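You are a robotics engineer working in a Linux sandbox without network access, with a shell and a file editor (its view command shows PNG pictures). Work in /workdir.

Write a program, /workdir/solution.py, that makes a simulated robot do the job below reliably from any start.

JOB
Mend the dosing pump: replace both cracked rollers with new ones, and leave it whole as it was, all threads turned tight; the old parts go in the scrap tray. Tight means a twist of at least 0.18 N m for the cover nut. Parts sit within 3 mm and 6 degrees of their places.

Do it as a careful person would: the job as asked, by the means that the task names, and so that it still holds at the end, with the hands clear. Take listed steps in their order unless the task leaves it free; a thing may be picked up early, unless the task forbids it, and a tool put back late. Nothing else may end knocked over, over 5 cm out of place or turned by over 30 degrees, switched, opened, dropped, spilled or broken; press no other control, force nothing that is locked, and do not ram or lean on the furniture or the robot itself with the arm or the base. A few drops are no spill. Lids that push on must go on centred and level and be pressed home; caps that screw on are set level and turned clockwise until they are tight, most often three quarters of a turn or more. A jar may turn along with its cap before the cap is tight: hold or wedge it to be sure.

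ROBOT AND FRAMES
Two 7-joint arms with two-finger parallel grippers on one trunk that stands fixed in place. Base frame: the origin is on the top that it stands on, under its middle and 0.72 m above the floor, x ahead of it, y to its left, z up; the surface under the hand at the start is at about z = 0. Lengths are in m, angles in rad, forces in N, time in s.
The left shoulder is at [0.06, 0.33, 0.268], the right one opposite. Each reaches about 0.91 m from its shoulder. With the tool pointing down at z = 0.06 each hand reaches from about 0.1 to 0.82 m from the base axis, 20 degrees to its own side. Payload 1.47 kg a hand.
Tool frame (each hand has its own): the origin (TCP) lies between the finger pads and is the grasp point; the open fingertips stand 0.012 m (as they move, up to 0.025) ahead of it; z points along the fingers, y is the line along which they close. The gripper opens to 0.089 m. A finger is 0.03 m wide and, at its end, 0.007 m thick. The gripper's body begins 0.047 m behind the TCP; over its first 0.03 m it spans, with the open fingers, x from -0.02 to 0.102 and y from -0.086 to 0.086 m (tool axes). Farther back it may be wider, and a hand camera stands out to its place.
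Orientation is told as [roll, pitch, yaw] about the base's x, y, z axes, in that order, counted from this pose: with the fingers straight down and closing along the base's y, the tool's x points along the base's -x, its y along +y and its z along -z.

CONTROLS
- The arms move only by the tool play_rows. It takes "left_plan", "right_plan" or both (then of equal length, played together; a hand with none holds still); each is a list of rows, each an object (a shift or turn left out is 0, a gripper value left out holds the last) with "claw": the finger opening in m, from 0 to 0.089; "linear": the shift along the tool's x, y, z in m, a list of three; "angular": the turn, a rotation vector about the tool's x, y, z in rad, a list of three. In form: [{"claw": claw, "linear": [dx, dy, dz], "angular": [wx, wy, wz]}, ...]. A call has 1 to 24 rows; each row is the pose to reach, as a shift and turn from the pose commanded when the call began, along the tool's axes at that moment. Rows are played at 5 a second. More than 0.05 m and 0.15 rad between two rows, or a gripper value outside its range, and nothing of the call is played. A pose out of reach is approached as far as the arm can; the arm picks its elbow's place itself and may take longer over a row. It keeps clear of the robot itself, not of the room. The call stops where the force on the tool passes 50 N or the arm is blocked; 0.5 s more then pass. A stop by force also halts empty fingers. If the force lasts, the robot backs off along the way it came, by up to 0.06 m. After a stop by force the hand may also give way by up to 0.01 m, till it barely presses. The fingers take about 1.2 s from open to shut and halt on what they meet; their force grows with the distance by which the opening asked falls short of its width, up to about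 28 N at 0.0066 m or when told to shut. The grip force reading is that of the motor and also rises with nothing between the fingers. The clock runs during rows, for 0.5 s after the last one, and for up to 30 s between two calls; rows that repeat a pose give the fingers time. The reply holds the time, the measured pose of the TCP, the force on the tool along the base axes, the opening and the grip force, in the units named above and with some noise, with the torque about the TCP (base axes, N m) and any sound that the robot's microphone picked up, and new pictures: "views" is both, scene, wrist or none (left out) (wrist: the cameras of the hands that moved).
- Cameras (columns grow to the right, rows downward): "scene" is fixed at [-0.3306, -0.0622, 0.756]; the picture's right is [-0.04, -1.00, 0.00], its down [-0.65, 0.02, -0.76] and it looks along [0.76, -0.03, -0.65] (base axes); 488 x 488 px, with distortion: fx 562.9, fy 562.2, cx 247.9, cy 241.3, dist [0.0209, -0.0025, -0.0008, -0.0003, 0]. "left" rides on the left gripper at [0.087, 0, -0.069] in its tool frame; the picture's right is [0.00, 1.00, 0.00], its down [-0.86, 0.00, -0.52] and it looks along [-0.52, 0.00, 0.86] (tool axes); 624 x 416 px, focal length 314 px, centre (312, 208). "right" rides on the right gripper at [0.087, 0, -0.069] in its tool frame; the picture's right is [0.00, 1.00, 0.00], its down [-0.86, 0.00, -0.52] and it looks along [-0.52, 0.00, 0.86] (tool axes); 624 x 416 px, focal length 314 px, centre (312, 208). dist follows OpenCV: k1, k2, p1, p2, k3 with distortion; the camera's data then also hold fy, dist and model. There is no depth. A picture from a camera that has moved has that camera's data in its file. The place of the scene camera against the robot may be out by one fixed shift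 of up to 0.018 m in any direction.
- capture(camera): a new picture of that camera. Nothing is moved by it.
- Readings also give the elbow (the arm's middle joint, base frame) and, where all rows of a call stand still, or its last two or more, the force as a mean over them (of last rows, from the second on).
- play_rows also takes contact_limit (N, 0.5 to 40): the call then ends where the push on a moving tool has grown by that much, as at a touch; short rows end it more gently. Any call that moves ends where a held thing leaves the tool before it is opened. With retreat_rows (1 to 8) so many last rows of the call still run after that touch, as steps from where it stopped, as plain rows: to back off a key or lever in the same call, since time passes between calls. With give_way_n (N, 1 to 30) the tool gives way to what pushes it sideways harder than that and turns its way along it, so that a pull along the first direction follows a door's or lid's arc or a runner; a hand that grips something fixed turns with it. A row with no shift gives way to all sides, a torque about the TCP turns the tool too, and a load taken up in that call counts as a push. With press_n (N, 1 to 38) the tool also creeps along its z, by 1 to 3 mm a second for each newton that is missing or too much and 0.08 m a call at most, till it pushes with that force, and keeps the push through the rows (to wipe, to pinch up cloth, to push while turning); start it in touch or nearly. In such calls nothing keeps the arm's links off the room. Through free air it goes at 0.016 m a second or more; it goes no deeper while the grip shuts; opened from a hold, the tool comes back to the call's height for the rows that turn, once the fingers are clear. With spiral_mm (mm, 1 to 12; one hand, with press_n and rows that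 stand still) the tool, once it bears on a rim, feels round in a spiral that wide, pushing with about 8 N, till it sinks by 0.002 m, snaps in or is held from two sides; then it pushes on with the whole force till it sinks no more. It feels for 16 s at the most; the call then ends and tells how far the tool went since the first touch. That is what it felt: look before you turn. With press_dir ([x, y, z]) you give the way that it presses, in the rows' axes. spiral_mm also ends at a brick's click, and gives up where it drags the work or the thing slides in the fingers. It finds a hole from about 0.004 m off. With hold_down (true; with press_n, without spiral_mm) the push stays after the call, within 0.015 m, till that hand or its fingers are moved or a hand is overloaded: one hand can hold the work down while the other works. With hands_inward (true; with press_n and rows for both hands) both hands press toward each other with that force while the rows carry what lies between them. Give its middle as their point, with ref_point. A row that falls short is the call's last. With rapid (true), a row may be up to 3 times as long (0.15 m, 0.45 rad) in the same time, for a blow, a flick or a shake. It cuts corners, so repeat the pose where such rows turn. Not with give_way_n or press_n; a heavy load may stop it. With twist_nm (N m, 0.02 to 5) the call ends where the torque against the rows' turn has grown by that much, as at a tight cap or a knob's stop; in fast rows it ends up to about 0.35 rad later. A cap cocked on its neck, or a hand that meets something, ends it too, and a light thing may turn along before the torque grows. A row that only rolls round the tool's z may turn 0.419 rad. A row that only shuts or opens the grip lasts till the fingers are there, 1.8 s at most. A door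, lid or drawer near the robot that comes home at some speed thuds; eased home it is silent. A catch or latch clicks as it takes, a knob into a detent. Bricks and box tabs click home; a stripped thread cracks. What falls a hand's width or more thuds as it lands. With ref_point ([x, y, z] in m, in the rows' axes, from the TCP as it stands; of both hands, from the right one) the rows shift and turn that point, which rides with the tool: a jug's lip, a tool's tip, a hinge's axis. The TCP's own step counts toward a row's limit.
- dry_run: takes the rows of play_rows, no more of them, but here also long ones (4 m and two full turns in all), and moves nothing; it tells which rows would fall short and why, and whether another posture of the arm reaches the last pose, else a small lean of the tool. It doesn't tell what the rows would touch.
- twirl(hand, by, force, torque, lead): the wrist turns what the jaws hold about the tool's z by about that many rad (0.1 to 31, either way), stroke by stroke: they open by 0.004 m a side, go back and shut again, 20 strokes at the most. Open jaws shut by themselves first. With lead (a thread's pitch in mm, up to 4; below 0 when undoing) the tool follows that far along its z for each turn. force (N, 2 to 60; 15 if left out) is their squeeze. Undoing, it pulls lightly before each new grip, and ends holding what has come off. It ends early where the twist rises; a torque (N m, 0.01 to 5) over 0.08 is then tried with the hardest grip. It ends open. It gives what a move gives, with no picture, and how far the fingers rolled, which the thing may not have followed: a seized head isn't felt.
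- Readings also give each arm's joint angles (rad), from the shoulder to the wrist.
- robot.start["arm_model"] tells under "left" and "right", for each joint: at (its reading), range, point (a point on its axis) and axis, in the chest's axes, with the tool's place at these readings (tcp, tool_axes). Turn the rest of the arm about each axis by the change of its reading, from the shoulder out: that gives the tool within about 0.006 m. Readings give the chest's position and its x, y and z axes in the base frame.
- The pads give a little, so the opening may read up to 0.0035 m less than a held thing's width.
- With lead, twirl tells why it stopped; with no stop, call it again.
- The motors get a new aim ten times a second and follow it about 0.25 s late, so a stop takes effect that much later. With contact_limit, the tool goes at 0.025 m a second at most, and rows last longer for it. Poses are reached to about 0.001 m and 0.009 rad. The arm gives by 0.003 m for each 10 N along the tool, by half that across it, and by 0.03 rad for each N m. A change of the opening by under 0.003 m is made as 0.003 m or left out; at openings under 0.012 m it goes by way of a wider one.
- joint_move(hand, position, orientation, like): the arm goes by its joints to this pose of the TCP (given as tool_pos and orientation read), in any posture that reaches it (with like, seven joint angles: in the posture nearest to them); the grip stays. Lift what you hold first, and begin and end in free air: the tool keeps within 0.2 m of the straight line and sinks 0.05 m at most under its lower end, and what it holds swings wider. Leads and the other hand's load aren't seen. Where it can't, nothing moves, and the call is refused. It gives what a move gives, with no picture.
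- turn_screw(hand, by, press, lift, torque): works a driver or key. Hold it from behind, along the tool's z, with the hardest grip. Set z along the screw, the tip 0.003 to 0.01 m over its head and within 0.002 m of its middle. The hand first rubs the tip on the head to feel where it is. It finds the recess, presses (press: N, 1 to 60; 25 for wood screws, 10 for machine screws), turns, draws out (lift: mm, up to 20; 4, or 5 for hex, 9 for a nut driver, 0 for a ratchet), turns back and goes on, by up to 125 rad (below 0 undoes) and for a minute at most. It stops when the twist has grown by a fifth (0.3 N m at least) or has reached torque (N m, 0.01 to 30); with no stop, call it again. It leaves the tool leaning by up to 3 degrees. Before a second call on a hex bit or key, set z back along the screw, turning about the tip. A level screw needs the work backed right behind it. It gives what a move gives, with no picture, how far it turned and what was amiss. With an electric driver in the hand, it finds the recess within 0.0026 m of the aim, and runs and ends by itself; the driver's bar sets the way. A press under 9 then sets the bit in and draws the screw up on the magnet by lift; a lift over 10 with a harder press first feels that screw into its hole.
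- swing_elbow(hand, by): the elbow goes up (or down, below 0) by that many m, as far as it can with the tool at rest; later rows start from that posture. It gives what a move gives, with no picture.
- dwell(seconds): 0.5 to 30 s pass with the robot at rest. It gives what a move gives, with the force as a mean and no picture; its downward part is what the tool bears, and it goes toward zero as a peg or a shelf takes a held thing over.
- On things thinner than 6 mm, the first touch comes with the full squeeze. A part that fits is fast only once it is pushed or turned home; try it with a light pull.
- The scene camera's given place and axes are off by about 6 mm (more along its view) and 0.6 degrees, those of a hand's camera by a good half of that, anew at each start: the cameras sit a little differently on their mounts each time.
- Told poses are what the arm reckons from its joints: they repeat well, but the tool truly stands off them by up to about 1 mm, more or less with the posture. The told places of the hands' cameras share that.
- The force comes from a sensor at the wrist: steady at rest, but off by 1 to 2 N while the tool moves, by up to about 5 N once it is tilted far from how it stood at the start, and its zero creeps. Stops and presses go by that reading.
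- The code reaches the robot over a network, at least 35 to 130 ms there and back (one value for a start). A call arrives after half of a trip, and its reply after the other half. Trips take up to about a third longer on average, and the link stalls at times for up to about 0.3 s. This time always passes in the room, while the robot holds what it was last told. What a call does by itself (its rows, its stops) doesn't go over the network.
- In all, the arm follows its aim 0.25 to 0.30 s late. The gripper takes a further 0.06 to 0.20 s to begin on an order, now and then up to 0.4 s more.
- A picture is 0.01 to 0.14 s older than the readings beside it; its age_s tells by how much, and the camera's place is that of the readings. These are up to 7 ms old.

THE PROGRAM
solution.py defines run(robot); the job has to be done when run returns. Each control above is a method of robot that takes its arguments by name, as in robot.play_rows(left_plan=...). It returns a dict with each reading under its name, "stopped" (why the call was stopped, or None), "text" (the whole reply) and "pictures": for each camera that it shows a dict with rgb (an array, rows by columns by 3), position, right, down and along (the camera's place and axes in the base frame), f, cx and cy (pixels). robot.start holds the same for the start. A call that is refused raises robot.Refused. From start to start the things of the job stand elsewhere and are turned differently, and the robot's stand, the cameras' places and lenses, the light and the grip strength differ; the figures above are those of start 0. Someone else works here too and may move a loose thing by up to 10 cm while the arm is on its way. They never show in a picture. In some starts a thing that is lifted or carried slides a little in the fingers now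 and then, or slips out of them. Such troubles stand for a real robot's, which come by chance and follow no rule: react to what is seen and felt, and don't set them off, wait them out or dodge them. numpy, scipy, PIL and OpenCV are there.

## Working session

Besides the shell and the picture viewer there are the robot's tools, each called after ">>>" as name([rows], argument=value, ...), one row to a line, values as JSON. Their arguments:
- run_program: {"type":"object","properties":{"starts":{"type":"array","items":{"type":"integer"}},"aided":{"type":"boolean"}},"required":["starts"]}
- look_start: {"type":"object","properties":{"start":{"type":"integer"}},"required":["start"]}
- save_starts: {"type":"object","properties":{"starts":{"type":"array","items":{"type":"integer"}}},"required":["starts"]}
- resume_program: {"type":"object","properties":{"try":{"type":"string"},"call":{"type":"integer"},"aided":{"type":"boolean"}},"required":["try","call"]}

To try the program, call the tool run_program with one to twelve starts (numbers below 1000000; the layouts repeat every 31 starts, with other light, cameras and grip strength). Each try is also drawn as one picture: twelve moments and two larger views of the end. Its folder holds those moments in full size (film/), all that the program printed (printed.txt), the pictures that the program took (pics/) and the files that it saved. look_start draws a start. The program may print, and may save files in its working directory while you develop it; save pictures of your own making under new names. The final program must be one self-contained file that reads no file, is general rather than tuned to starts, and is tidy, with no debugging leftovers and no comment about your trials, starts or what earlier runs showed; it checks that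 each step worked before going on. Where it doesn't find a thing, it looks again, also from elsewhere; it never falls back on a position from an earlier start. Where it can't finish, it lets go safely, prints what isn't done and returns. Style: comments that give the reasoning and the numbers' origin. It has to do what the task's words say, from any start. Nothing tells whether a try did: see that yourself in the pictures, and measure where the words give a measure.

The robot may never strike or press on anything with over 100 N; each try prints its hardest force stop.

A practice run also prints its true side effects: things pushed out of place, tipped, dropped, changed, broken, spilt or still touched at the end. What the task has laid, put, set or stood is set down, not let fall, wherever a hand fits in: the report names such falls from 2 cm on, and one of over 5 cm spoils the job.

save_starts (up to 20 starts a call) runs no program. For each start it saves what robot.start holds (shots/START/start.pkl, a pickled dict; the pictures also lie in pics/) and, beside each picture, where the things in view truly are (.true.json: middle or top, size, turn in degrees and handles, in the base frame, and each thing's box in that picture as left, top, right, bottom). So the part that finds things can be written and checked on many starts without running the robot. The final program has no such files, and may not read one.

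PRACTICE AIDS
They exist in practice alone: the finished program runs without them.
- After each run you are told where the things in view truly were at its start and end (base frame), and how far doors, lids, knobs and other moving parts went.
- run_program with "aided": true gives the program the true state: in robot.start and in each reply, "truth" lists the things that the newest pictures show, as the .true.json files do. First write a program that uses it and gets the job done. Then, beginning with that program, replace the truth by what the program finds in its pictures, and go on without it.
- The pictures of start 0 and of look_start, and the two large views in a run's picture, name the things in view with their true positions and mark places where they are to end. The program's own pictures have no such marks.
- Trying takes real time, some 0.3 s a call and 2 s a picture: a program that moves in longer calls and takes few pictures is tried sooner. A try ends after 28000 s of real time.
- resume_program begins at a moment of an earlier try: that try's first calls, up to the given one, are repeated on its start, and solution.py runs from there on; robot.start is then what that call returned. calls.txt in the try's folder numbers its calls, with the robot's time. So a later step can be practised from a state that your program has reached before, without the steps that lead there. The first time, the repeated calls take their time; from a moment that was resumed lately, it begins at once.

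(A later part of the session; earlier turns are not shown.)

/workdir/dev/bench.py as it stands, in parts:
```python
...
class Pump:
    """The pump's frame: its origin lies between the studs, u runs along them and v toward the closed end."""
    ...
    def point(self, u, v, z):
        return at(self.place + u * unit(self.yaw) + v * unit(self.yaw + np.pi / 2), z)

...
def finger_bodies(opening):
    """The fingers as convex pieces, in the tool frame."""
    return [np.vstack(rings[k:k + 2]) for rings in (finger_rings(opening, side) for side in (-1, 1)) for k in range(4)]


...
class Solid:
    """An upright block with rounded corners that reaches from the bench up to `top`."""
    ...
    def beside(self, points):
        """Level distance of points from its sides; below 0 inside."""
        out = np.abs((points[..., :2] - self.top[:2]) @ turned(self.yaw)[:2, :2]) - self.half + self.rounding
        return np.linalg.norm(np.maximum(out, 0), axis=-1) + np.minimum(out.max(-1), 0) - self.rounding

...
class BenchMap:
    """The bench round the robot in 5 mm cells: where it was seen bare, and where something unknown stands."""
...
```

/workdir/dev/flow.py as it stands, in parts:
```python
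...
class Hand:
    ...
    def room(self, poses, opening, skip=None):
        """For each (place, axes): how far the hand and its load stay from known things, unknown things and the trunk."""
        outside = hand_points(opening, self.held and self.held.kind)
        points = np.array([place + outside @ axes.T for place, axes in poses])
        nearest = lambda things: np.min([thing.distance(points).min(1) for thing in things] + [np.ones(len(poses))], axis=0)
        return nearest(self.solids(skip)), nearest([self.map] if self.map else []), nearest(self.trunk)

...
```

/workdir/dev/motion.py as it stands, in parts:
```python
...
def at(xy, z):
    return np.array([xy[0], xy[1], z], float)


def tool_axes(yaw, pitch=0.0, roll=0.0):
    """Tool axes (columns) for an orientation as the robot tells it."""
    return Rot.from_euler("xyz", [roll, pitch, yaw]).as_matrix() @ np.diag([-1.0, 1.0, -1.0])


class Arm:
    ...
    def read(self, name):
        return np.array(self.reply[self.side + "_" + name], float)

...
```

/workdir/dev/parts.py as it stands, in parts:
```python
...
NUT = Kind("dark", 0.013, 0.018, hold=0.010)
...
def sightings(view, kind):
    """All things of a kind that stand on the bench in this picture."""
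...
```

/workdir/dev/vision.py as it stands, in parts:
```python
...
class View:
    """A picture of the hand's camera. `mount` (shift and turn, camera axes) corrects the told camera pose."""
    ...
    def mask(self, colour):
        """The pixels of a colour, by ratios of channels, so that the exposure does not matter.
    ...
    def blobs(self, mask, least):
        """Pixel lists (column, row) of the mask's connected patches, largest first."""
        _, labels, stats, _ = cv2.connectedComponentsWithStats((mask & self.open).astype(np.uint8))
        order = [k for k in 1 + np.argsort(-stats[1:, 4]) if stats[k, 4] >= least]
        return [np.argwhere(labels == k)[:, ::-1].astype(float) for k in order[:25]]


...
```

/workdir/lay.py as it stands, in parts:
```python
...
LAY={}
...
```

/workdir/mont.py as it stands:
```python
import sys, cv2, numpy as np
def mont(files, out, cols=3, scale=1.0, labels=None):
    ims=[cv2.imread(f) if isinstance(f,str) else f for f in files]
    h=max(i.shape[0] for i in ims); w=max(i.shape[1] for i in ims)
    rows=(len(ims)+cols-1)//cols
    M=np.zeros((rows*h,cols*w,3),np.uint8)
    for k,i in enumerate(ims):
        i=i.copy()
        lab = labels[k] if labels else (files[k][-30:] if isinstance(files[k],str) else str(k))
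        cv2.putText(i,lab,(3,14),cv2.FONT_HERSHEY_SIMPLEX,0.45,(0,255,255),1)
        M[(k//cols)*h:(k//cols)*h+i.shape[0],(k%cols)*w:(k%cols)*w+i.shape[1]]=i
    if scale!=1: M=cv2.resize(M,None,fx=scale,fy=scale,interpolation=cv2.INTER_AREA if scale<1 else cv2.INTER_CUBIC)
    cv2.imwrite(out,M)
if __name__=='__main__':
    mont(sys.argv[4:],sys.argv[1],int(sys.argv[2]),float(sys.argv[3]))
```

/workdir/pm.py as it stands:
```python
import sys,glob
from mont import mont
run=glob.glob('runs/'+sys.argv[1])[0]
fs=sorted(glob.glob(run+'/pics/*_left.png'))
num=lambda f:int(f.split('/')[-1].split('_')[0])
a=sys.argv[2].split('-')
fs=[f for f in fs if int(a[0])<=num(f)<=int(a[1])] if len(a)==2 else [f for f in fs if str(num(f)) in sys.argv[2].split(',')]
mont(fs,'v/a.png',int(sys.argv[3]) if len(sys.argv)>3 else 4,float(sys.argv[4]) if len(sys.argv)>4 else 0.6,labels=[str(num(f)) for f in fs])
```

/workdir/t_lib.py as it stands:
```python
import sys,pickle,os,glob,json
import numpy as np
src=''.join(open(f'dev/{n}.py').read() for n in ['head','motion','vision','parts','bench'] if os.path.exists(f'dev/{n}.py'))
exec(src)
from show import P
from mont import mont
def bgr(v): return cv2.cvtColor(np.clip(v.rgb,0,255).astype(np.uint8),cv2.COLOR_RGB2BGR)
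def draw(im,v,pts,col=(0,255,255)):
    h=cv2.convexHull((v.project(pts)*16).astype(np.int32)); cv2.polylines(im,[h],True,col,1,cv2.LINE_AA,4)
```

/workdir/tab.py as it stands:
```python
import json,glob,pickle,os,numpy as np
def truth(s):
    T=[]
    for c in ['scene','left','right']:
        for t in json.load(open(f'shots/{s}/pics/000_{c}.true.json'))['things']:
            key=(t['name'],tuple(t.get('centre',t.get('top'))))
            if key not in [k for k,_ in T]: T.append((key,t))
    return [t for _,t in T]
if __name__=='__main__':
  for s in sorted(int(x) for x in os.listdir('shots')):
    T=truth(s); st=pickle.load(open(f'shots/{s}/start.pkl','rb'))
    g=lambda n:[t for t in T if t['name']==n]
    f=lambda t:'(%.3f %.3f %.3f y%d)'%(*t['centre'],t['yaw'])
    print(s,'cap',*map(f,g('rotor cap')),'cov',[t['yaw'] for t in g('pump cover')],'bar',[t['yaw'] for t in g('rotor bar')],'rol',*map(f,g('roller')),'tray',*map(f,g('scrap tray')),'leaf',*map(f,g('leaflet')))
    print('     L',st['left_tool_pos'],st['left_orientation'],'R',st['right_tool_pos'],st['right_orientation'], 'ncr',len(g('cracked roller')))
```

```bash
cd /workdir && python3 pm.py 016_start2 289,293,297,304,323,333 3 0.7; sed -n 185,232p runs/016_start2/log.txt | cut -c1-250
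```

```text
[256 434s]   recognise -> (True, [421.6, -49.8, 18.0], 'err [-0.4, 2.2, -4.0] tilt 0 dyaw -50')
[258 437s]   lower -> (0.4, 'F', [0.7, 0.4, 0.2])
[260 439s] put_in nut
[262 442s]   approach -> ([262.0, -88.0, 143.0], 116, 0.0, 'q', [0.1, 0.1, 1.0, 2.2, -0.1, 0.9, 0.1])
[263 442s]   pic {"p": [0.2618, -0.0874, 0.1628], "o": [0.0, 0.0, 2.021], "w": 0.0256}
[263 442s]   slid -> ([-0.0, -0.3, 0.0], np.float64(0.81), 'err [-2.2, 2.6, -3.2] tilt 0 dyaw -76')
[264 444s]    play_rows {'contact_limit': 4} stopped in row 5 (left hand): the force on the tool changed by as much as was asked; the commanded pose now lies on the row's line, as far along as th [] p [261.8, -87.3, 146.3] F [0.5, 0.8, 0.6] w 0.0256
[265 445s]    play_rows {'contact_limit': 6} stopped in row 1 (left hand): the force on the tool changed by as much as was asked; the commanded pose now lies on the row's line, as far along as th [] p [262.0, -87.4, 146.5] F [0.7, 0.7, 1.0] w 0.0256
[265 445s]   lower -> (4.5, 'F', [0.7, 0.7, 1.0])
[265 445s] tighten nut
[271 449s]   stroke_ends -> [-2.8, 2.8]
[272 452s]   roll -> (2.93, 'z', 146.8, 'F', [0.7, 0.2, 0.4], 'T', np.float64(-0.02), 'w', 0.0256)
[273 453s]    play_rows {} None ['heard: thud'] p [262.6, -87.6, 145.7] F [0.7, 0.4, 0.2] w 0.0336
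[274 456s]   roll -> 
[277 460s]  FAIL tighten the fingers closed to 0.0 mm, which is not the nut
trying again: the fingers closed to 0.0 mm, which is not the nut
[277 460s] pick_up nut
[280 467s]   approach -> ([422.0, -50.0, 28.0], 75, 0.0, 'q', [0.1, 0.5, 0.8, 2.0, -0.5, 0.8, -0.7])
[281 467s]   pic {"p": [0.4214, -0.0501, 0.0736], "o": [-0.002, -0.005, 1.309], "w": 0.0429}
[281 467s]   recognise -> (False, [421.6, -49.8, 18.0], 'err [101.6, -39.8, -4.0] tilt 0 dyaw -9')
[281 467s] search nut
[283 471s]   approach -> ([422.0, -50.0, 260.0], 0, 0.45, 'q', [-0.0, 0.7, 1.1, 1.3, -0.2, 1.7, -2.1])
[284 471s]   pic {"p": [0.423, -0.0495, 0.2606], "o": [-0.002, 0.454, 0.005], "w": 0.04}
[284 471s]   recognise -> (False, [421.6, -49.8, 18.0], 'err [101.6, -39.8, -4.0] tilt 0 dyaw -9')
[286 474s]   approach -> ([263.0, 0.0, 360.0], 0, 0.45, 'q', [-0.6, -0.2, 1.2, 1.7, 0.5, 1.9, -2.5])
[287 474s]   pic {"p": [0.2636, 0.0005, 0.3598], "o": [0.002, 0.449, 0.004], "w": 0.04}
[287 474s]   recognise -> (True, [236.6, 95.3, 21.0], 'err [-1.4, 0.3, -12.0] tilt 88 dyaw -12')
[290 481s]   approach -> ([237.0, 95.0, 31.0], 120, 0.0, 'q', [-0.4, -1.5, 1.4, 2.7, 1.4, 1.6, -1.1])
[291 481s]   pic {"p": [0.2365, 0.0951, 0.0763], "o": [0.003, 0.002, 2.094], "w": 0.0429}
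[291 481s]   recognise -> (False, [236.6, 95.3, 21.0], 'err [-1.4, 0.3, -12.0] tilt 88 dyaw -12')
[291 481s] search nut
[293 486s]   approach -> ([237.0, 95.0, 260.0], 0, 0.45, 'q', [-0.3, -0.5, 0.8, 2.3, 0.5, 1.7, -2.8])
[294 486s]   pic {"p": [0.2368, 0.0947, 0.26], "o": [-0.002, 0.45, -0.002], "w": 0.04}
[294 486s]   recognise -> (True, [237.4, 96.7, 21.0], 'err [-0.6, 1.7, -12.0] tilt 88 dyaw -12')
[297 493s]   approach -> ([237.0, 97.0, 31.0], 120, 0.0, 'q', [-0.4, -1.5, 1.4, 2.7, 1.4, 1.6, -1.1])
[298 493s]   pic {"p": [0.238, 0.0969, 0.0761], "o": [0.0, -0.004, 2.093], "w": 0.0429}
[298 493s]   recognise -> (False, [237.4, 96.7, 21.0], 'err [-0.6, 1.7, -12.0] tilt 88 dyaw -12')
[298 493s] search nut
[300 498s]   approach -> ([237.0, 97.0, 260.0], 0, 0.45, 'q', [-0.3, -0.5, 0.8, 2.3, 0.5, 1.7, -2.8])
[301 498s]   pic {"p": [0.2371, 0.0969, 0.2598], "o": [0.001, 0.453, 0.002], "w": 0.04}
[301 498s]   recognise -> (True, [237.4, 96.1, 21.0], 'err [-0.6, 1.1, -12.0] tilt 88 dyaw -12')
[304 505s]   approach -> ([237.0, 96.0, 31.0], 120, 0.0, 'q', [-0.4, -1.5, 1.4, 2.7, 1.4, 1.6, -1.1])
[305 505s]   pic {"p": [0.2378, 0.096, 0.0762], "o": [-0.003, 0.0, 2.095], "w": 0.0429}
[305 505s]   recognise -> (False, [237.4, 96.1, 21.0], 'err [-0.6, 1.1, -12.0] tilt 88 dyaw -12')
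[305 505s] search nut
[307 510s]   approach -> ([237.0, 96.0, 260.0], 0, 0.45, 'q', [-0.3, -0.6, 0.8, 2.3, 0.5, 1.7, -2.8])
[308 510s]   pic {"p": [0.2371, 0.0956, 0.2599], "o": [-0.002, 0.447, -0.003], "w": 0.04}
[308 510s]   recognise -> (True, [237.3, 96.7, 21.0], 'err [-0.7, 1.7, -12.0] tilt 88 dyaw -12')
```

View /workdir/v/a.png

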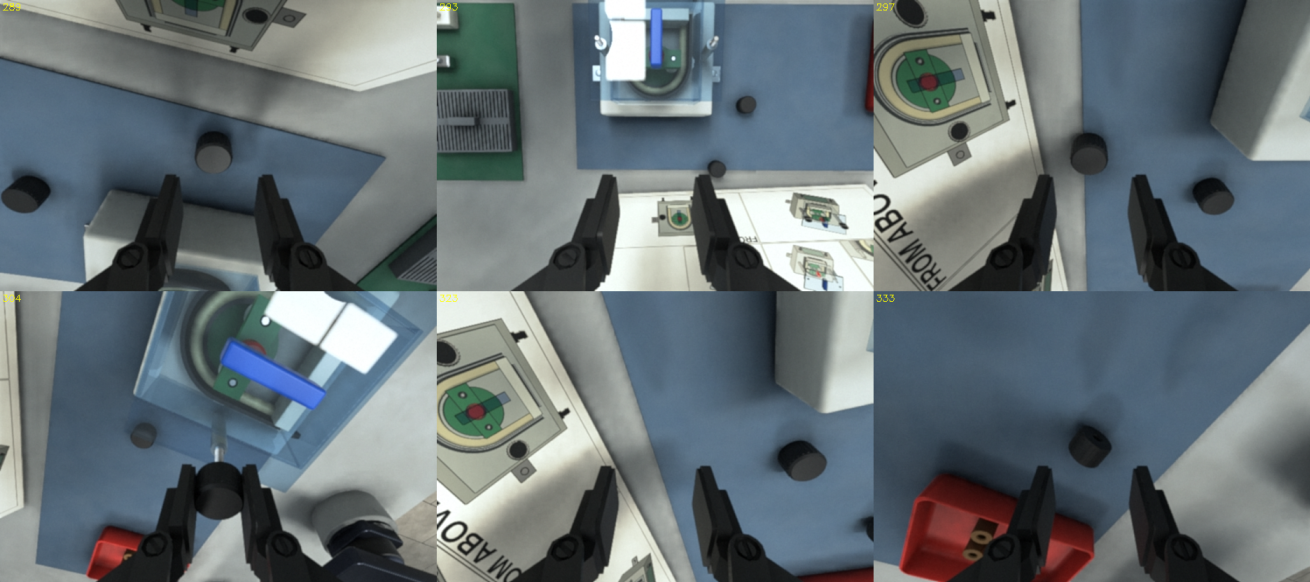

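```bash
cd /workdir && grep -n "nut\|NUT" runs/016_start2/log.txt | head -12 | cut -c1-200; sed -n 172,186p runs/016_start2/log.txt | cut -c1-220; cat runs/016_start2/pics/289_left.json | head -c 900; echo; grep -rh "spiral" runs/*/printed.txt runs/*/log.txt 2>/dev/null | cut -c1-420 | head -12
```

```text
19:[20 31s] unscrew nut
39:[58 113s] lay_aside nut
44:[64 123s] unscrew nut
64:[102 201s] lay_aside nut
175:[246 418s] pick_up nut
179:[249 421s] search nut
187:[260 439s] put_in nut
194:[265 445s] tighten nut
199:[277 460s]  FAIL tighten the fingers closed to 0.0 mm, which is not the nut
200:trying again: the fingers closed to 0.0 mm, which is not the nut
201:[277 460s] pick_up nut
205:[281 467s] search nut
[243 416s]    play_rows {'contact_limit': 4} stopped in row 17 (left hand): the force on the tool changed by as much as was asked; the commanded pose now lies on the row's line, as far along as t [] p [263.1, -150.2, 138
[243 416s]   lower -> (2.6, 'F', [0.7, 0.5, -1.7])
[246 418s]   pic {"p": [0.2624, -0.1491, 0.1836], "o": [0.007, 0.002, 3.138], "w": 0.0243}
[246 418s] pick_up nut
[248 421s]   approach -> ([400.0, -150.0, 31.0], -165, 0.0, 'q', [0.5, 0.6, 0.5, 1.7, -0.4, 0.9, 1.5])
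[249 421s]   pic {"p": [0.4002, -0.1498, 0.0766], "o": [0.004, -0.001, -2.873], "w": 0.0416}
[249 421s]   recognise -> (False, [399.8, -150.0, 21.3], 'err [-1.2, -6.0, -0.7] tilt 0 dyaw -69')
[249 421s] search nut
[252 429s]   approach -> ([400.0, -150.0, 260.0], 0, 0.45, 'q', [0.3, 0.9, 1.1, 0.9, -0.4, 1.8, -2.0])
[253 429s]   pic {"p": [0.4004, -0.1502, 0.2599], "o": [-0.007, 0.45, 0.0], "w": 0.0416}
[253 429s]   recognise -> (True, [420.3, -52.7, 21.0], 'err [-1.7, -0.7, -1.0] tilt 0 dyaw -50')
[255 434s]   approach -> ([420.0, -53.0, 31.0], 90, 0.0, 'q', [0.1, 0.5, 0.8, 2.0, -0.5, 0.8, -0.4])
[256 434s]   pic {"p": [0.4199, -0.0523, 0.0758], "o": [0.003, 0.0, 1.567], "w": 0.0416}
[256 434s]   recognise -> (True, [421.6, -49.8, 18.0], 'err [-0.4, 2.2, -4.0] tilt 0 dyaw -50')
[258 437s]   lower -> (0.4, 'F', [0.7, 0.4, 0.2])
{"position": [0.4839, -0.1259, 0.1454], "right": [0.264, -0.9645, 0.0015], "down": [-0.825, -0.2249, 0.5186], "along": [-0.4999, -0.1381, -0.8551], "f": 313.8, "cx": 312.0, "cy": 208.0, "age_s": 0.027}
spiral t=652 p [0.272, -0.1292, 0.0896] o [0.0, 0.0, 1.571] F [0.3, 0.6, 1.3] T [-0.09, 0.08, -0.03] w 0.0173 gf 28.4 q7 -1.072 stopped in row 5 (left hand): it sank and bears again, or is held from ['the left tool went since the first touch: [-0.0028, -0.0005, -0.0329]']
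spiral t=672 p [0.2722, -0.1699, 0.09] o [0.002, -0.009, 1.566] F [-0.1, 0.6, 1.0] T [-0.14, 0.08, -0.03] w 0.0179 gf 27.3 q7 -1.031 stopped in row 5 (left hand): it sank and bears again, or is held from ['the left tool went since the first touch: [0.0019, 0.0019, -0.0329]']
spiral bar t=691 p [0.272, -0.1499, 0.1029] o [0.003, 0.002, 1.588] F [0.0, 0.5, 1.5] T [-0.11, 0.11, -0.03] w 0.02 gf 28.0 q7 -1.023 stopped in row 5 (left hand): it sank and bears again, or is held from ['the left tool went since the first touch: [-0.0005, -0.001, -0.01]']
spiral cap t=712 p [0.2725, -0.1489, 0.1148] o [0.012, 0.0, 1.569] F [-0.8, 0.7, 1.5] T [-0.12, 0.07, -0.02] w 0.0176 gf 27.9 q7 -1.044 stopped in row 5 (left hand): it sank and bears again, or is held from ['the left tool went since the first touch: [-0.0008, 0.0003, -0.0049]']
spiral cover t=745 p [0.262, -0.1496, 0.1395] o [-0.003, -0.016, 0.003] F [0.1, 0.7, -1.2] T [-0.12, 0.08, -0.05] w 0.012 gf 28.1 q7 -2.36 stopped in row 5 (left hand): it sank and bears again, or is held from ['the left tool went since the first touch: [-0.0009, -0.0004, -0.0137]']
spiral nut t=769 p [0.2614, -0.0883, 0.1424] o [0.003, -0.011, -0.005] F [0.6, -0.1, 1.2] T [-0.14, 0.07, -0.02] w 0.0259 gf 28.3 q7 -2.166 stopped in row 5 (left hand): it sank and bears again, or is held from ['the left tool went since the first touch: [-0.0004, 0.0, -0.0002]']
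[211 369s]    play_rows {'press_n': 6, 'spiral_mm': 4} stopped in row 5 (left hand): it sank and bears again, or is held from two sides; the commanded pose is now the measured one [] p [271.8, -148.9, 103.3] F [0.4, 0.3, 0.7] w 0.02
```

```bash
cd /workdir && cat runs/016_start2/calls.txt | sed -n 283,325p | cut -c1-200; cat show.py | head -30; ls runs
```

```text
283 471.1 s play_rows
284 471.2 s capture
285 471.5 s dry_run
286 473.8 s play_rows
287 473.9 s capture
288 474.2 s dry_run
289 479.8 s play_rows
290 481.1 s play_rows
291 481.2 s capture
292 481.3 s dry_run
293 486.5 s play_rows
294 486.5 s capture
295 486.9 s dry_run
296 492.2 s play_rows
297 493.0 s play_rows
298 493.0 s capture
299 493.2 s dry_run
300 498.3 s play_rows
301 498.4 s capture
302 498.7 s dry_run
303 504.1 s play_rows
304 504.8 s play_rows
305 504.9 s capture
306 505.1 s dry_run
307 510.2 s play_rows
308 510.3 s capture
309 510.6 s dry_run
310 516.0 s play_rows
311 516.8 s play_rows
312 516.8 s capture
313 517.0 s dry_run
314 522.1 s play_rows
315 522.2 s capture
316 522.5 s dry_run
317 527.8 s play_rows
318 528.6 s play_rows
319 528.7 s capture
320 528.8 s dry_run
321 534.0 s play_rows
322 534.0 s capture
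323 534.4 s dry_run
324 539.7 s play_rows
325 540.5 s play_rows
import pickle,cv2,numpy as np,sys
from mont import mont
def P(run,n): return pickle.load(open(f'{run}/{n}.pkl','rb'))
def L(run,n): return cv2.cvtColor(P(run,n)['pic']['rgb'],cv2.COLOR_RGB2BGR)
if __name__=='__main__':
    run=sys.argv[1]
    mont([L(run,n) for n in sys.argv[4:]],'v/a.png',int(sys.argv[2]),float(sys.argv[3]),labels=sys.argv[4:])
003_start2
004_start2
005_start2
006_start2
007_start2
008_start2
009_start2
010_start2
011_start2
012_start2
013_start1
013_start10
013_start21
013_start29
014_start21
015_start21
016_start0
016_start2
```

```bash
cd /workdir && cat >> t_lib.py <<'EOF'
def load_pic(run,n,cam='left'):
    f=glob.glob('runs/%s/pics/%03d_%s.png'%(run,n,cam))[0]
    d=json.load(open(f[:-4]+'.json')); d['rgb']=cv2.cvtColor(cv2.imread(f),cv2.COLOR_BGR2RGB); return d
def run_meta(run):
    L=open('runs/%s/log.txt'%run).read().split('\n')
    l=[x for x in L if 'measure_pump ->' in x][0]
    t=eval(l.split('->')[1].replace('np.float64',''))
    return Pump(np.array(t[0])/1000,t[1]),np.array(t[5]),np.array(t[7],np.float32)
def run_views(run):
    """all captures of a run as {pic number: View}"""
    pump,mount,gains=run_meta(run)
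    L=[json.loads(x.split('pic ')[1]) for x in open('runs/%s/log.txt'%run) if '   pic {' in x]
    ns=sorted(int(f.split('/')[-1][:3]) for f in glob.glob('runs/%s/pics/*_left.png'%run))[1:]
    out={}
    for n,l in zip(ns,L):
        ax=tool_axes(l['o'][2],l['o'][1],l['o'][0])
        v=View(load_pic(run,n),gains,mount,[np.array(l['p'])+b@ax.T for b in finger_bodies(l['w'])]); v.pos,v.tool,v.w=np.array(l['p']),ax,l['w']; out[n]=v
    return pump,out
EOF
cat > t1.py <<'EOF'
from t_lib import *
pump,V=run_views('016_start2')
ims=[]
for n in (289,297,333,323):
    v=V[n]; m=v.mask('dark'); im=bgr(v); im[m]=im[m]//2+np.array([0,0,120],np.uint8); im[~v.open]//=2
    s=sightings(v,NUT); print(n,[(x.top.round(4),round(x.share,2)) for x in s],[len(b) for b in v.blobs(m,25)])
    ims.append(im)
print(V[289].rgb[205:225:3,295:315:3].round().reshape(-1,3).mean(0),V[289].rgb[200:230:3,350:380:3].reshape(-1,3).mean(0))
mont(ims,'v/a.png',2,0.8)
EOF
python3 t1.py
```

```text
289 [(array([ 0.3212, -0.0091,  0.021 ]), np.float64(0.99))] [1852, 1778, 1041, 875, 859, 679, 648, 564, 331, 317, 205, 176, 170, 140, 140, 89, 76, 68, 58, 36]
297 [(array([ 0.4216, -0.0499,  0.018 ]), np.float64(1.0)), (array([ 0.3208, -0.0092,  0.021 ]), np.float64(1.0))] [2895, 1507, 1340, 951, 668, 597, 552, 552, 504, 465, 446, 352, 288, 232, 226, 215, 172, 152, 118, 111, 110, 102, 87, 51, 31]
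333 [] [2667, 1731, 268, 131, 76]
323 [(array([ 0.3206, -0.0091,  0.021 ]), np.float64(1.0))] [1958, 1885, 849, 565, 545, 460, 391, 384, 365, 356, 355, 322, 255, 225, 182, 156, 152, 122, 122, 99, 76, 48, 38, 34, 31]
[62.34694  62.877552 63.938774] [ 74.93938  90.46784 108.72   ]
```

View /workdir/v/a.png

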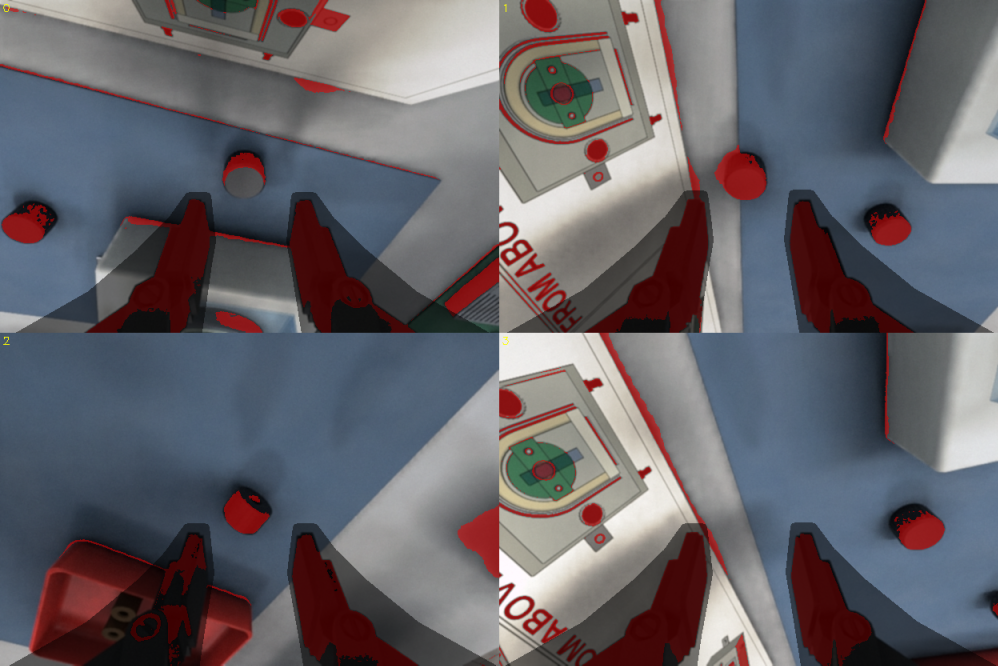

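```bash
cd /workdir && grep -v "roll ->" runs/016_start0/log.txt | cut -c1-230 | head -50; cat > t2.py <<'EOF'
from t_lib import *
exec(open('dev/flow.py').read())
run=sys.argv[1]
pump,V=run_views(run)
ns=[int(x) for x in sys.argv[2].split(',')]
views=[V[n] for n in ns]
solids=[Solid(pump.point(u, v, top), pump.yaw, half) for u, v, *half, top in Pump.PIECES]+[Solid(pump.point(0,0,0.125),pump.yaw,(0.074,0.063))]
solids+=[Solid(at(p,0.6),0,(r,r),r) for p,r in (((0.06,0.33),0.063),((0.06,-0.33),0.063),((0,0),0.05))]
m=BenchMap(views,solids)
im=np.zeros(m.room.shape+(3,),np.uint8); im[m.room>0]=(80,120,80); im[m.even_room>0]=(120,180,120); im[m.unknown]=(0,0,200); im[m.room>0.088]=(255,255,255)
for s in solids: im[s.beside(m.cells)<0]=(255,120,0)
im=cv2.resize(im.transpose(1,0,2)[::-1,::-1],None,fx=2,fy=2,interpolation=cv2.INTER_NEAREST)
ims=[cv2.resize(bgr(v),(468,312)) for v in views]
mont(ims+[cv2.resize(im,(426,312))],'v/a.png',2,1.0)
EOF
python3 t2.py 016_start0 $(ls runs/016_start0/pics/*_left.png | sed 's/.*\/0*\([0-9]*\)_left.png/\1/' | sed -n '2p;5p;6p' | paste -sd,)
```

```text
[0 0s] find_pump
[3 3s]   approach -> ([250.0, -47.0, 380.0], 0, 0.45, 'q', [0.7, 0.0, 0.2, 1.6, 0.4, 1.8, -2.2])
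[4 3s]   pic {"p": [0.2498, -0.0471, 0.3805], "o": [-0.002, 0.447, 0.002], "w": 0.0396}
[6 6s]   approach -> ([250.0, -197.0, 380.0], 0, 0.45, 'q', [0.9, 0.6, 0.3, 0.8, 0.3, 1.9, -1.9])
[7 6s]   pic {"p": [0.25, -0.197, 0.38], "o": [0.0, 0.447, 0.002], "w": 0.0396}
[7 6s]   find_pump -> ([359.7, -208.5], -0.795, 'err', [([-2.3, -4.5], np.float64(-0.009))], 'mount', [0.0, 0.0, 0.0, 0.0, 0.0, 0.0], 'gains', [0.938, 1.003, 1.068])
[7 6s] park_other_arm
[9 14s]   park_other_arm -> ([385.3, -655.4, 430.2], [-1.082, -0.002, 0.297, 1.459, 0.0, 1.682, 0.002])
[9 14s] measure_pump
[11 17s]   approach -> ([360.0, -209.0, 190.0], 44, 0.0, 'q', [1.0, 0.5, 0.0, 1.4, -0.0, 1.2, -1.3])
[12 17s]   pic {"p": [0.3599, -0.2084, 0.19], "o": [0.0, 0.0, 0.779], "w": 0.0448}
[15 24s]   approach -> ([360.0, -209.0, 190.0], -136, 0.0, 'q', [1.4, 0.6, -0.4, 1.4, 0.3, 1.2, 1.7])
[16 24s]   pic {"p": [0.3599, -0.2087, 0.1897], "o": [0.0, 0.002, -2.367], "w": 0.0448}
[16 24s]   measure_pump -> ([361.2, -204.9], -0.79, 'err', [([-0.8, -0.9], np.float64(-0.005))], 'mount', [0.0018, 0.0004, -0.001, -0.0008, -0.0016, -0.0012], 'gains', [0.938, 1.003, 1.068])
[16 24s] survey
[17 24s]   dry 11 : row 10, 11 (row 10: the arm is stretched; short by 0.004 m and 0.559 rad; no clear posture reaches the last pose from here; it does with the tool turned by [-0.47
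[20 32s]   approach -> ([361.0, -233.0, 360.0], 29, 0.45, 'q', [0.8, 0.9, 0.3, 0.4, 0.3, 1.9, -1.6])
[21 32s]   pic {"p": [0.3593, -0.2315, 0.3591], "o": [-0.005, 0.452, 0.495], "w": 0.0396}
[23 35s]   approach -> ([230.0, -6.0, 360.0], 0, 0.45, 'q', [0.5, -0.1, 0.4, 1.8, 0.4, 1.8, -2.3])
[24 35s]   pic {"p": [0.2294, -0.006, 0.3598], "o": [0.002, 0.452, -0.002], "w": 0.0396}
[24 35s]   survey -> [([244.0, -5.0, 33.0], 'err [-1.5, -4.1, -0.0] tilt 0 dyaw -0'), ([179.0, -212.0, 24.0], 'err [-3.2, -3.9, 0.0] tilt 0 dyaw -62'), ([216.0, -140.0, 27.0], 'err [-2.7, -4.1, 0.0] tilt 0 dyaw 23')]
[24 35s] unscrew nut
[27 43s]   approach -> ([318.0, -161.0, 137.0], 118, 0.0, 'q', [0.6, 0.4, 0.6, 1.8, -0.2, 1.1, 0.2])
[28 46s]   lower -> (-0.2, 'F', [-0.1, -0.2, 0.1])
[30 46s]   stroke_ends -> [-2.8, 2.8]
[63 118s] lay_aside nut
[65 121s]   approach -> ([490.0, -140.0, 28.0], -160, 0.0, 'q', [0.7, 0.8, 0.2, 1.4, -0.2, 0.9, 1.3])
[66 123s]    play_rows {'contact_limit': 3} stopped in row 7 (left hand): the force on the tool changed by as much as was asked; the commanded pose now lies on the row's line, as far along as th [] p [490.1, -140.0, 31.0] F [-0.1,
[67 124s]    play_rows {'contact_limit': 5} stopped in row 2 (left hand): the force on the tool changed by as much as was asked; the commanded pose now lies on the row's line, as far along as th [] p [490.1, -139.9, 31.0] F [-0.1,
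[67 124s]   lower -> (8.0, 'F', [-0.1, 0.2, 0.6])
[69 127s] unscrew nut
[71 130s]   approach -> ([405.0, -249.0, 137.0], 121, 0.0, 'q', [0.8, 0.8, 0.4, 1.0, -0.3, 1.4, 0.1])
[72 133s]   lower -> (0.2, 'F', [0.0, -0.2, 0.2])
[74 133s]   stroke_ends -> [-2.8, 2.8]
[107 206s] lay_aside nut
[109 208s]    play_rows {} None ['left hand out of reach, approached as far as the arm can: row 6 (row 6: the arm is stretched; short by 0.01 m and 0.035 rad)'] p [520.4, -202.5, 187.7] F [-0.2, -0.3, -0.1] w 0.0256
[109 208s]  FAIL lay_aside the left arm cannot get to [ 0.53  -0.2    0.053]
trying again: the left arm cannot get to [ 0.53  -0.2    0.053]
[109 208s] lay_aside nut
[110 208s]   dry 7 : row 3, 4 (row 3: the arm is stretched; short by 0.007 m and 0.017 rad; another posture of the arm reaches the last pose)
[111 208s]   dry 8 : row 3, 4, 5 (row 3: the arm is stretched; short by 0.064 m and 0.035 rad; another posture of the arm reaches the last pose)
[112 208s]   dry 10 : row 3, 4, 5, 6, 7 (row 3: the arm is stretched; short by 0.065 m and 0.052 rad; another posture of the arm reaches the last pose)
[113 208s]   dry 9 : row 3, 4, 5 (row 3: the arm is stretched; short by 0.064 m and 0.07 rad; another posture of the arm reaches the last pose)
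[114 208s]   dry 11 : row 3, 4, 5, 6, 7, 8 (row 3: the arm is stretched; short by 0.076 m and 0.07 rad; another posture of the arm reaches the last pose)
[115 208s]   dry 7 : row 3, 4 (row 3: the arm is stretched; short by 0.008 m and 0.244 rad; another posture of the arm reaches the last pose)
[116 208s]   dry 8 : row 3, 4, 5 (row 3: the arm is stretched; short by 0.064 m and 0.14 rad; another posture of the arm reaches the last pose)
[117 208s]   dry 10 : row 3, 4, 5, 6, 7 (row 3: the arm is stretched; short by 0.067 m and 0.035 rad; another posture of the arm reaches the last pose)
[118 208s]   dry 9 : row 3, 4, 5, 6 (row 3: the arm is stretched; short by 0.064 m and 0.07 rad; another posture of the arm reaches the last pose)
[119 208s]   dry 11 : row 3, 4, 5, 6, 7, 8 (row 3: the arm is stretched; short by 0.076 m and 0.07 rad; another posture of the arm reaches the last pose)
[120 208s]   dry 8 : row 4, 5 (row 4: the arm is stretched; short by 0.007 m and 0.367 rad; another posture of the arm reaches the last pose)
```

View /workdir/v/a.png

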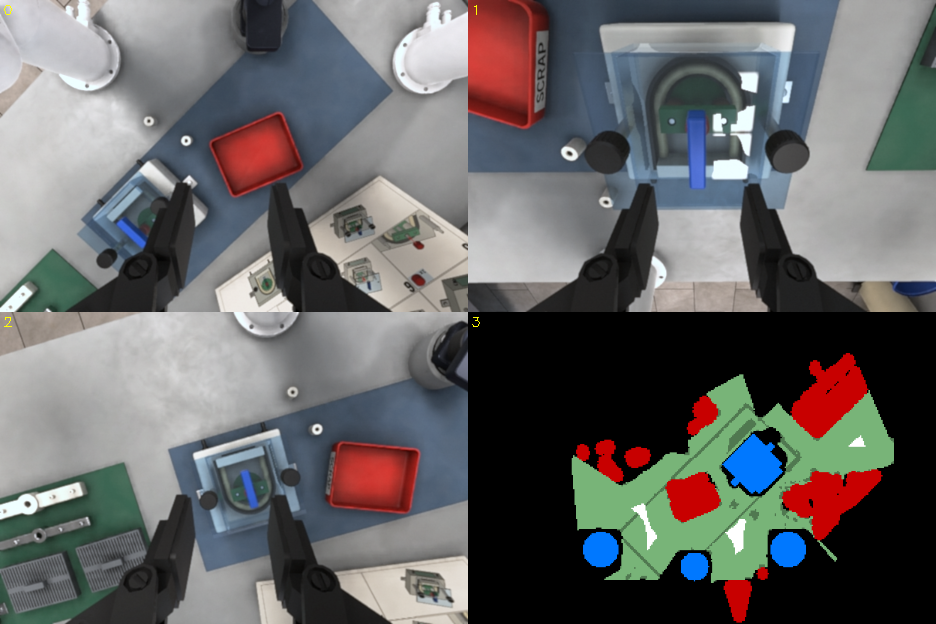

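```bash
cd /workdir && cat lay.py | head -20; python3 - <<'EOF'
import glob,json,numpy as np
exec(open('lay.py').read().split('if __name__')[0])
print(type(LAY), list(LAY.items())[0] if isinstance(LAY,dict) else LAY[0])
EOF
grep -n "snap\|heard" runs/016_start2/log.txt | cut -c1-250
```

```text
from tab import truth
import numpy as np,os,pickle
def unit(a): return np.array([np.cos(a),np.sin(a)])
LAY={}
for s in sorted(int(x) for x in os.listdir('shots')):
    d=LAY.setdefault(s%31,{})
    for t in truth(s):
        if 'centre' in t:
            l=d.setdefault(t['name'],[])
            if not any(np.allclose(t['centre'],o['centre'],atol=0.003) for o in l): l.append(t)
def sdbox(p,t):
    q=np.array(p[:2])-t['centre'][:2]; a=np.radians(t['yaw']); q=np.abs([q@unit(a),q@unit(a+np.pi/2)])-np.array(t['size'][:2])/2
    return np.linalg.norm(np.maximum(q,0))+min(q.max(),0)
if __name__=='__main__':
  for s,d in sorted(LAY.items()):
    c=d['pump cover'][0]; a=np.radians(c['yaw']); o=np.array(c['centre'][:2])
    uv=lambda p:np.round([(np.array(p[:2])-o)@unit(a)*1000,(np.array(p[:2])-o)@unit(a+np.pi/2)*1000]).astype(int).tolist()
    lf=min(d['leaflet'],key=lambda t:np.linalg.norm(np.array(t['centre'][:2])-o))
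    print(s,o,c['yaw'],'rol',[(uv(r['centre']),int(1000*sdbox(r['centre'],lf))) for r in d.get('roller',[])],'tray',[uv(t['centre']) for t in d.get('scrap tray',[])],'leaf',uv(lf['centre']),lf['yaw']-c['yaw'],'pumpgap',int(1000*sdbox(o,lf)),[k for k in d if k not in('pump tube','roller','rotor bar','pump cover','rotor cap','cover nut','cracked roller','leaflet','scrap tray')][:3])
<class 'dict'> (0, {'pump tube': [{'name': 'pump tube', 'centre': [0.361, -0.205, 0.063], 'size': [0.08, 0.103, 0.024], 'yaw': -45.0, 'tilt': 0, 'foot_top_z': [0.051, 0.075], 'box': [291, 264, 356, 313]}], 'roller': [{'name': 'roller', 'centre': [0.182, -0.208, 0.012], 'size': [0.018, 0.018, 0.024], 'yaw': -163.0, 'tilt': 0, 'foot_top_z': [0.0, 0.024], 'box': [326, 376, 339, 395]}, {'name': 'roller', 'centre': [0.219, -0.136, 0.015], 'size': [0.018, 0.018, 0.024], 'yaw': -68.0, 'tilt': 0, 'foot_top_z': [0.003, 0.027], 'box': [278, 357, 290, 376]}], 'rotor bar': [{'name': 'rotor bar', 'centre': [0.369, -0.197, 0.082], 'size': [0.06, 0.02, 0.01], 'yaw': -45.0, 'tilt': 0, 'foot_top_z': [0.077, 0.087], 'box': [303, 264, 326, 283]}], 'pump cover': [{'name': 'pump cover', 'centre': [0.362, -0.204, 0.088], 'size': [0.148, 0.126, 0.074], 'yaw': -45.0, 'tilt': 0, 'foot_top_z': [0.051, 0.125], 'box': [262, 225, 374, 318]}], 'rotor cap': [{'name': 'rotor cap', 'centre': [0.369, -0.197, 0.094], 'size': [0.018, 0.018, 0.013], 'yaw': -45.0, 'tilt': 0, 'foot_top_z': [0.088, 0.101], 'box': [308, 259, 319, 270]}], 'cover nut': [{'name': 'cover nut', 'centre': [0.318, -0.16, 0.118], 'size': [0.026, 0.026, 0.018], 'yaw': -45.0, 'tilt': 0, 'foot_top_z': [0.109, 0.127], 'box': [288, 267, 305, 286]}, {'name': 'cover nut', 'centre': [0.406, -0.248, 0.118], 'size': [0.026, 0.026, 0.018], 'yaw': -45.0, 'tilt': 0, 'foot_top_z':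 [0.109, 0.127], 'box': [333, 231, 349, 248]}], 'cracked roller': [{'name': 'cracked roller', 'centre': [0.355, -0.182, 0.065], 'size': [0.018, 0.018, 0.024], 'yaw': -45.0, 'tilt': 0, 'foot_top_z': [0.053, 0.077], 'box': [300, 281, 310, 292]}, {'name': 'cracked roller', 'centre': [0.384, -0.211, 0.065], 'size': [0.018, 0.018, 0.024], 'yaw': -45.0, 'tilt': 0, 'foot_top_z': [0.053, 0.077], 'box': [315, 270, 325, 279]}], 'scrap tray': [{'name': 'scrap tray', 'centre': [0.245, -0.001, 0.018], 'size': [0.12, 0.15, 0.03], 'yaw': 23.0, 'tilt': 0, 'foot_top_z': [0.003, 0.033], 'box': [163, 310, 255, 400]}], 'leaflet': [{'name': 'leaflet', 'centre': [0.49, 0.145, 0.133], 'size': [0.42, 0.193, 0.265], 'yaw': -53.0, 'tilt': 0, 'foot_top_z': [0.0, 0.265], 'box': [0, 96, 243, 345]}], 'wash arm': [{'name': 'wash arm', 'centre': [0.603, -0.542, 0.016], 'size': [0.208, 0.038, 0.026], 'yaw': -45.0, 'tilt': 0, 'foot_top_z': [0.003, 0.029]}], 'rinse arm': [{'name': 'rinse arm', 'centre': [0.652, -0.501, 0.014], 'size': [0.2, 0.028, 0.022], 'yaw': -45.0, 'tilt': 0, 'foot_top_z': [0.003, 0.025]}], 'scrap screen': [{'name': 'scrap screen', 'centre': [0.629, -0.349, 0.017], 'size': [0.096, 0.13, 0.027], 'yaw': 46.0, 'tilt': 0, 'foot_top_z': [0.003, 0.03], 'box': [330, 184, 401, 235]}]})
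80:[126 246s]    play_rows {'contact_limit': 25} None ['heard: pop'] p [271.6, -149.4, 135.6] F [0.2, 0.3, -0.2] w 0.0179
160:[226 387s] snap_cap
161:[227 389s]    play_rows {'press_n': 12} None ['heard: snap'] p [271.6, -149.6, 114.3] F [-3.6, 8.6, 12.8] w 0.0179
197:[273 453s]    play_rows {} None ['heard: thud'] p [262.6, -87.6, 145.7] F [0.7, 0.4, 0.2] w 0.0336
```

```bash
cd /workdir && python3 - <<'EOF'
from lay import *
S=np.array([0.06,0.33])
for s,d in sorted(LAY.items()):
    c=d['pump cover'][0]; r=lambda t:int(1000*np.linalg.norm(np.array(t['centre'][:2])-S))
    print(s,c['centre'][:2],c['yaw'],'bar dyaw',[b['yaw']-c['yaw'] for b in d.get('rotor bar',[])],'pump',r(c),'nuts',[r(t) for t in d['cover nut']],'rol',[r(t) for t in d.get('roller',[])],'tray',[r(t) for t in d.get('scrap tray',[])])
EOF
sed -n 120,170p runs/016_start2/log.txt | cut -c1-200
```

```text
0 [0.362, -0.204] -45.0 bar dyaw [0.0] pump 613 nuts [553, 673] rol [551, 492] tray [379]
1 [0.162, -0.1] -90.0 bar dyaw [0.0] pump 441 nuts [381, 502] rol [478, 478] tray []
2 [0.262, -0.15] -90.0 bar dyaw [0.0] pump 520 nuts [464, 578] rol [359, 287] tray [214]
3 [0.362, -0.204] -45.0 bar dyaw [0.0] pump 613 nuts [553, 672] rol [445, 537] tray [359]
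4 [0.262, -0.15] -90.0 bar dyaw [0.0] pump 520 nuts [464, 578] rol [365, 650] tray [214]
5 [0.362, -0.274] -45.0 bar dyaw [0.0] pump 675 nuts [617, 734] rol [519, 569] tray [496]
6 [0.362, -0.204] -45.0 bar dyaw [0.0] pump 613 nuts [553, 672] rol [613, 526] tray [384]
7 [0.262, -0.15] -90.0 bar dyaw [0.0] pump 520 nuts [464, 578] rol [400, 587] tray [183]
8 [0.262, -0.15] -90.0 bar dyaw [0.0] pump 520 nuts [464, 578] rol [591, 354] tray [214]
9 [0.362, -0.274] -45.0 bar dyaw [0.0] pump 675 nuts [617, 734] rol [482, 529] tray []
10 [0.15, 0.038] 180.0 bar dyaw [0.0] pump 305 nuts [329, 293] rol [366, 404] tray [558]
11 [0.262, -0.25] -90.0 bar dyaw [0.0] pump 614 nuts [555, 673] rol [516, 614] tray [406]
12 [0.212, -0.2] -90.0 bar dyaw [0.0] pump 551 nuts [492, 611] rol [582, 473] tray [288]
13 [0.262, -0.15] -90.0 bar dyaw [0.0] pump 520 nuts [464, 578] rol [625, 266] tray []
14 [0.212, -0.2] -90.0 bar dyaw [0.0] pump 551 nuts [492, 611] rol [648, 355] tray [225]
15 [0.212, -0.2] -90.0 bar dyaw [0.0] pump 551 nuts [492, 611] rol [371, 499] tray []
16 [0.362, -0.274] -45.0 bar dyaw [0.0] pump 675 nuts [617, 734] rol [644, 543] tray []
17 [0.262, -0.15] -90.0 bar dyaw [0.0] pump 520 nuts [464, 578] rol [669, 550] tray [214]
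18 [0.262, -0.15] -90.0 bar dyaw [0.0] pump 520 nuts [464, 578] rol [649, 600] tray []
19 [0.262, -0.15] -90.0 bar dyaw [0.0] pump 520 nuts [464, 578] rol [560, 545] tray [214]
20 [0.212, -0.15] -90.0 bar dyaw [0.0] pump 503 nuts [444, 562] rol [489, 364] tray []
21 [0.162, -0.15] -90.0 bar dyaw [0.0] pump 490 nuts [430, 551] rol [290] tray [167]
22 [0.262, -0.25] -90.0 bar dyaw [0.0] pump 614 nuts [555, 673] rol [434, 511] tray [273]
23 [0.362, -0.274] -45.0 bar dyaw [0.0] pump 675 nuts [617, 734] rol [723, 561] tray [492]
24 [0.262, -0.15] -90.0 bar dyaw [0.0] pump 520 nuts [464, 578] rol [327, 513] tray []
25 [0.262, -0.15] -90.0 bar dyaw [0.0] pump 520 nuts [464, 578] rol [285, 223] tray [214]
26 [0.262, -0.15] -90.0 bar dyaw [0.0] pump 520 nuts [464, 578] rol [246, 372] tray [214]
27 [0.262, -0.15] -90.0 bar dyaw [0.0] pump 520 nuts [464, 578] rol [287, 212] tray [214]
28 [0.262, -0.15] -90.0 bar dyaw [0.0] pump 520 nuts [464, 578] rol [381, 375] tray [214]
29 [0.162, -0.15] -90.0 bar dyaw [0.0] pump 490 nuts [430, 551] rol [386, 226] tray []
30 [0.212, -0.2] -90.0 bar dyaw [0.0] pump 551 nuts [492, 611] rol [527, 338] tray []
[179 329s]    play_rows {'contact_limit': 4} stopped in row 8 (left hand): the force on the tool changed by as much as was asked; the commanded pose now lies on the row's line, as far along as th [] p
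[180 330s]   lower -> (1.2, 'F', [-1.2, -1.5, 0.0])
[183 333s]   pic {"p": [0.2726, -0.1295, 0.134], "o": [-0.002, -0.005, 1.564], "w": 0.0307}
[183 333s] pick_up new roller
[185 336s]   approach -> ([177.0, -9.0, 40.0], 105, 0.0, 'q', [1.0, -0.1, 0.3, 2.6, 0.0, 0.6, -0.1])
[186 336s]   pic {"p": [0.1772, -0.0087, 0.0844], "o": [-0.004, 0.0, 1.831], "w": 0.0339}
[186 336s]   recognise -> (True, [178.9, -8.6, 27.0], 'err [-0.1, 0.4, -0.0] tilt 0 dyaw 27')
[188 339s]   lower -> (-0.3, 'F', [0.5, 0.3, -0.3])
[190 342s] put_in new roller
[192 345s]   approach -> ([272.0, -170.0, 90.0], 90, 0.0, 'q', [1.0, 0.4, 0.2, 1.9, -0.1, 0.9, -0.3])
[193 345s]   pic {"p": [0.2724, -0.1702, 0.1299], "o": [-0.002, 0.0, 1.571], "w": 0.0176}
[193 345s]   slid -> ([-1.2, -0.1, 0.0], np.float64(0.87), 'err [-0.6, -0.2, -0.6] tilt 1 dyaw 42')
[194 347s]    play_rows {'contact_limit': 4} stopped in row 4 (left hand): the force on the tool changed by as much as was asked; the commanded pose now lies on the row's line, as far along as th [] p
[195 349s]   lower -> (0.7, 'F', [-0.2, 0.0, 0.9])
[198 351s]   pic {"p": [0.2729, -0.1698, 0.1341], "o": [0.002, 0.002, 1.56], "w": 0.0307}
[198 351s] pick_up rotor bar
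[200 354s]   approach -> ([90.0, -150.0, 27.0], 40, 0.0, 'q', [1.1, 0.3, 0.4, 2.2, -0.2, 0.7, -0.8])
[201 354s]   pic {"p": [0.0896, -0.1497, 0.0724], "o": [0.0, 0.002, 0.698], "w": 0.0355}
[201 354s]   recognise -> (True, [89.7, -149.1, 10.0], 'err [0.7, 0.9, 0.0] tilt 0 dyaw 0')
[203 357s]   lower -> (-0.1, 'F', [0.6, 0.0, 0.0])
[205 360s] put_in rotor bar
[207 363s]   approach -> ([272.0, -150.0, 103.0], 90, 0.0, 'q', [0.9, 0.3, 0.3, 2.0, -0.1, 0.9, -0.4])
[208 363s]   pic {"p": [0.2725, -0.1504, 0.131], "o": [-0.004, 0.002, 1.559], "w": 0.02}
[208 363s]   slid -> ([-0.2, 0.0, -0.0], np.float64(0.55), 'err [-0.4, 0.6, -0.5] tilt 0 dyaw -49')
[209 365s]    play_rows {'contact_limit': 4} stopped in row 6 (left hand): the force on the tool changed by as much as was asked; the commanded pose now lies on the row's line, as far along as th [] p
[210 366s]    play_rows {'contact_limit': 6} stopped in row 3 (left hand): the force on the tool changed by as much as was asked; the commanded pose now lies on the row's line, as far along as th [] p
[210 366s]   lower -> (10.5, 'F', [0.5, 0.8, 0.4])
[211 369s]    play_rows {'press_n': 6, 'spiral_mm': 4} stopped in row 5 (left hand): it sank and bears again, or is held from two sides; the commanded pose is now the measured one [] p [271.8, -148.9,
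[214 372s]   pic {"p": [0.2717, -0.1492, 0.1485], "o": [0.0, 0.002, 1.567], "w": 0.0323}
[214 372s] pick_up rotor cap
[216 376s]   approach -> ([390.0, -220.0, 30.0], 150, 0.0, 'q', [1.0, 0.7, 0.1, 1.4, -0.1, 1.0, 0.5])
[217 376s]   pic {"p": [0.3899, -0.2202, 0.0755], "o": [-0.004, 0.0, 2.614], "w": 0.0323}
[217 376s]   recognise -> (True, [390.0, -219.5, 16.0], 'err [0.0, 0.5, 0.0] tilt 0 dyaw -0')
[219 378s]   lower -> (-0.1, 'F', [0.3, 0.4, -0.1])
[221 381s] put_in rotor cap
[223 385s]   approach -> ([272.0, -150.0, 115.0], 90, 0.0, 'q', [0.9, 0.3, 0.3, 2.0, -0.1, 0.9, -0.3])
[224 385s]   pic {"p": [0.2728, -0.1501, 0.1354], "o": [0.002, 0.0, 1.571], "w": 0.0179}
[224 385s]   slid -> ([-0.9, 0.0, 0.0], np.float64(0.61), 'err [-0.2, -0.1, -0.6] tilt 1 dyaw 59')
[225 386s]    play_rows {'contact_limit': 4} stopped in row 5 (left hand): the force on the tool changed by as much as was asked; the commanded pose now lies on the row's line, as far along as th [] p
[226 387s]   lower -> (1.6, 'F', [0.1, 1.7, 1.6])
[226 387s] snap_cap
[227 389s]    play_rows {'press_n': 12} None ['heard: snap'] p [271.6, -149.6, 114.3] F [-3.6, 8.6, 12.8] w 0.0179
[230 392s]   pic {"p": [0.272, -0.1499, 0.1542], "o": [0.0, 0.002, 1.562], "w": 0.0312}
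[230 392s] pick_up cover
[233 400s]   approach -> ([321.0, 450.0, 86.0], -80, 0.0, 'q', [-0.3, -0.5, -0.1, 2.8, -0.1, 0.8, 1.4])
[234 400s]   pic {"p": [0.3217, 0.4492, 0.1285], "o": [-0.001, 0.002, -1.4], "w": 0.028}
[234 400s]   recognise -> (True, [321.5, 452.4, 77.0], 'err [0.5, 1.4, 3.0] tilt 0 dyaw -0')
[236 402s]   lower -> (-1.7, 'F', [0.8, 0.2, -0.1])
[238 405s] put_in cover
[241 412s]   approach -> ([262.0, -150.0, 137.0], 180, 0.0, 'q', [0.5, 0.2, 0.7, 1.8, -0.2, 1.1, 1.3])
[242 412s]   pic {"p": [0.2626, -0.1503, 0.2183], "o": [-0.003, 0.002, 3.136], "w": 0.012}
```

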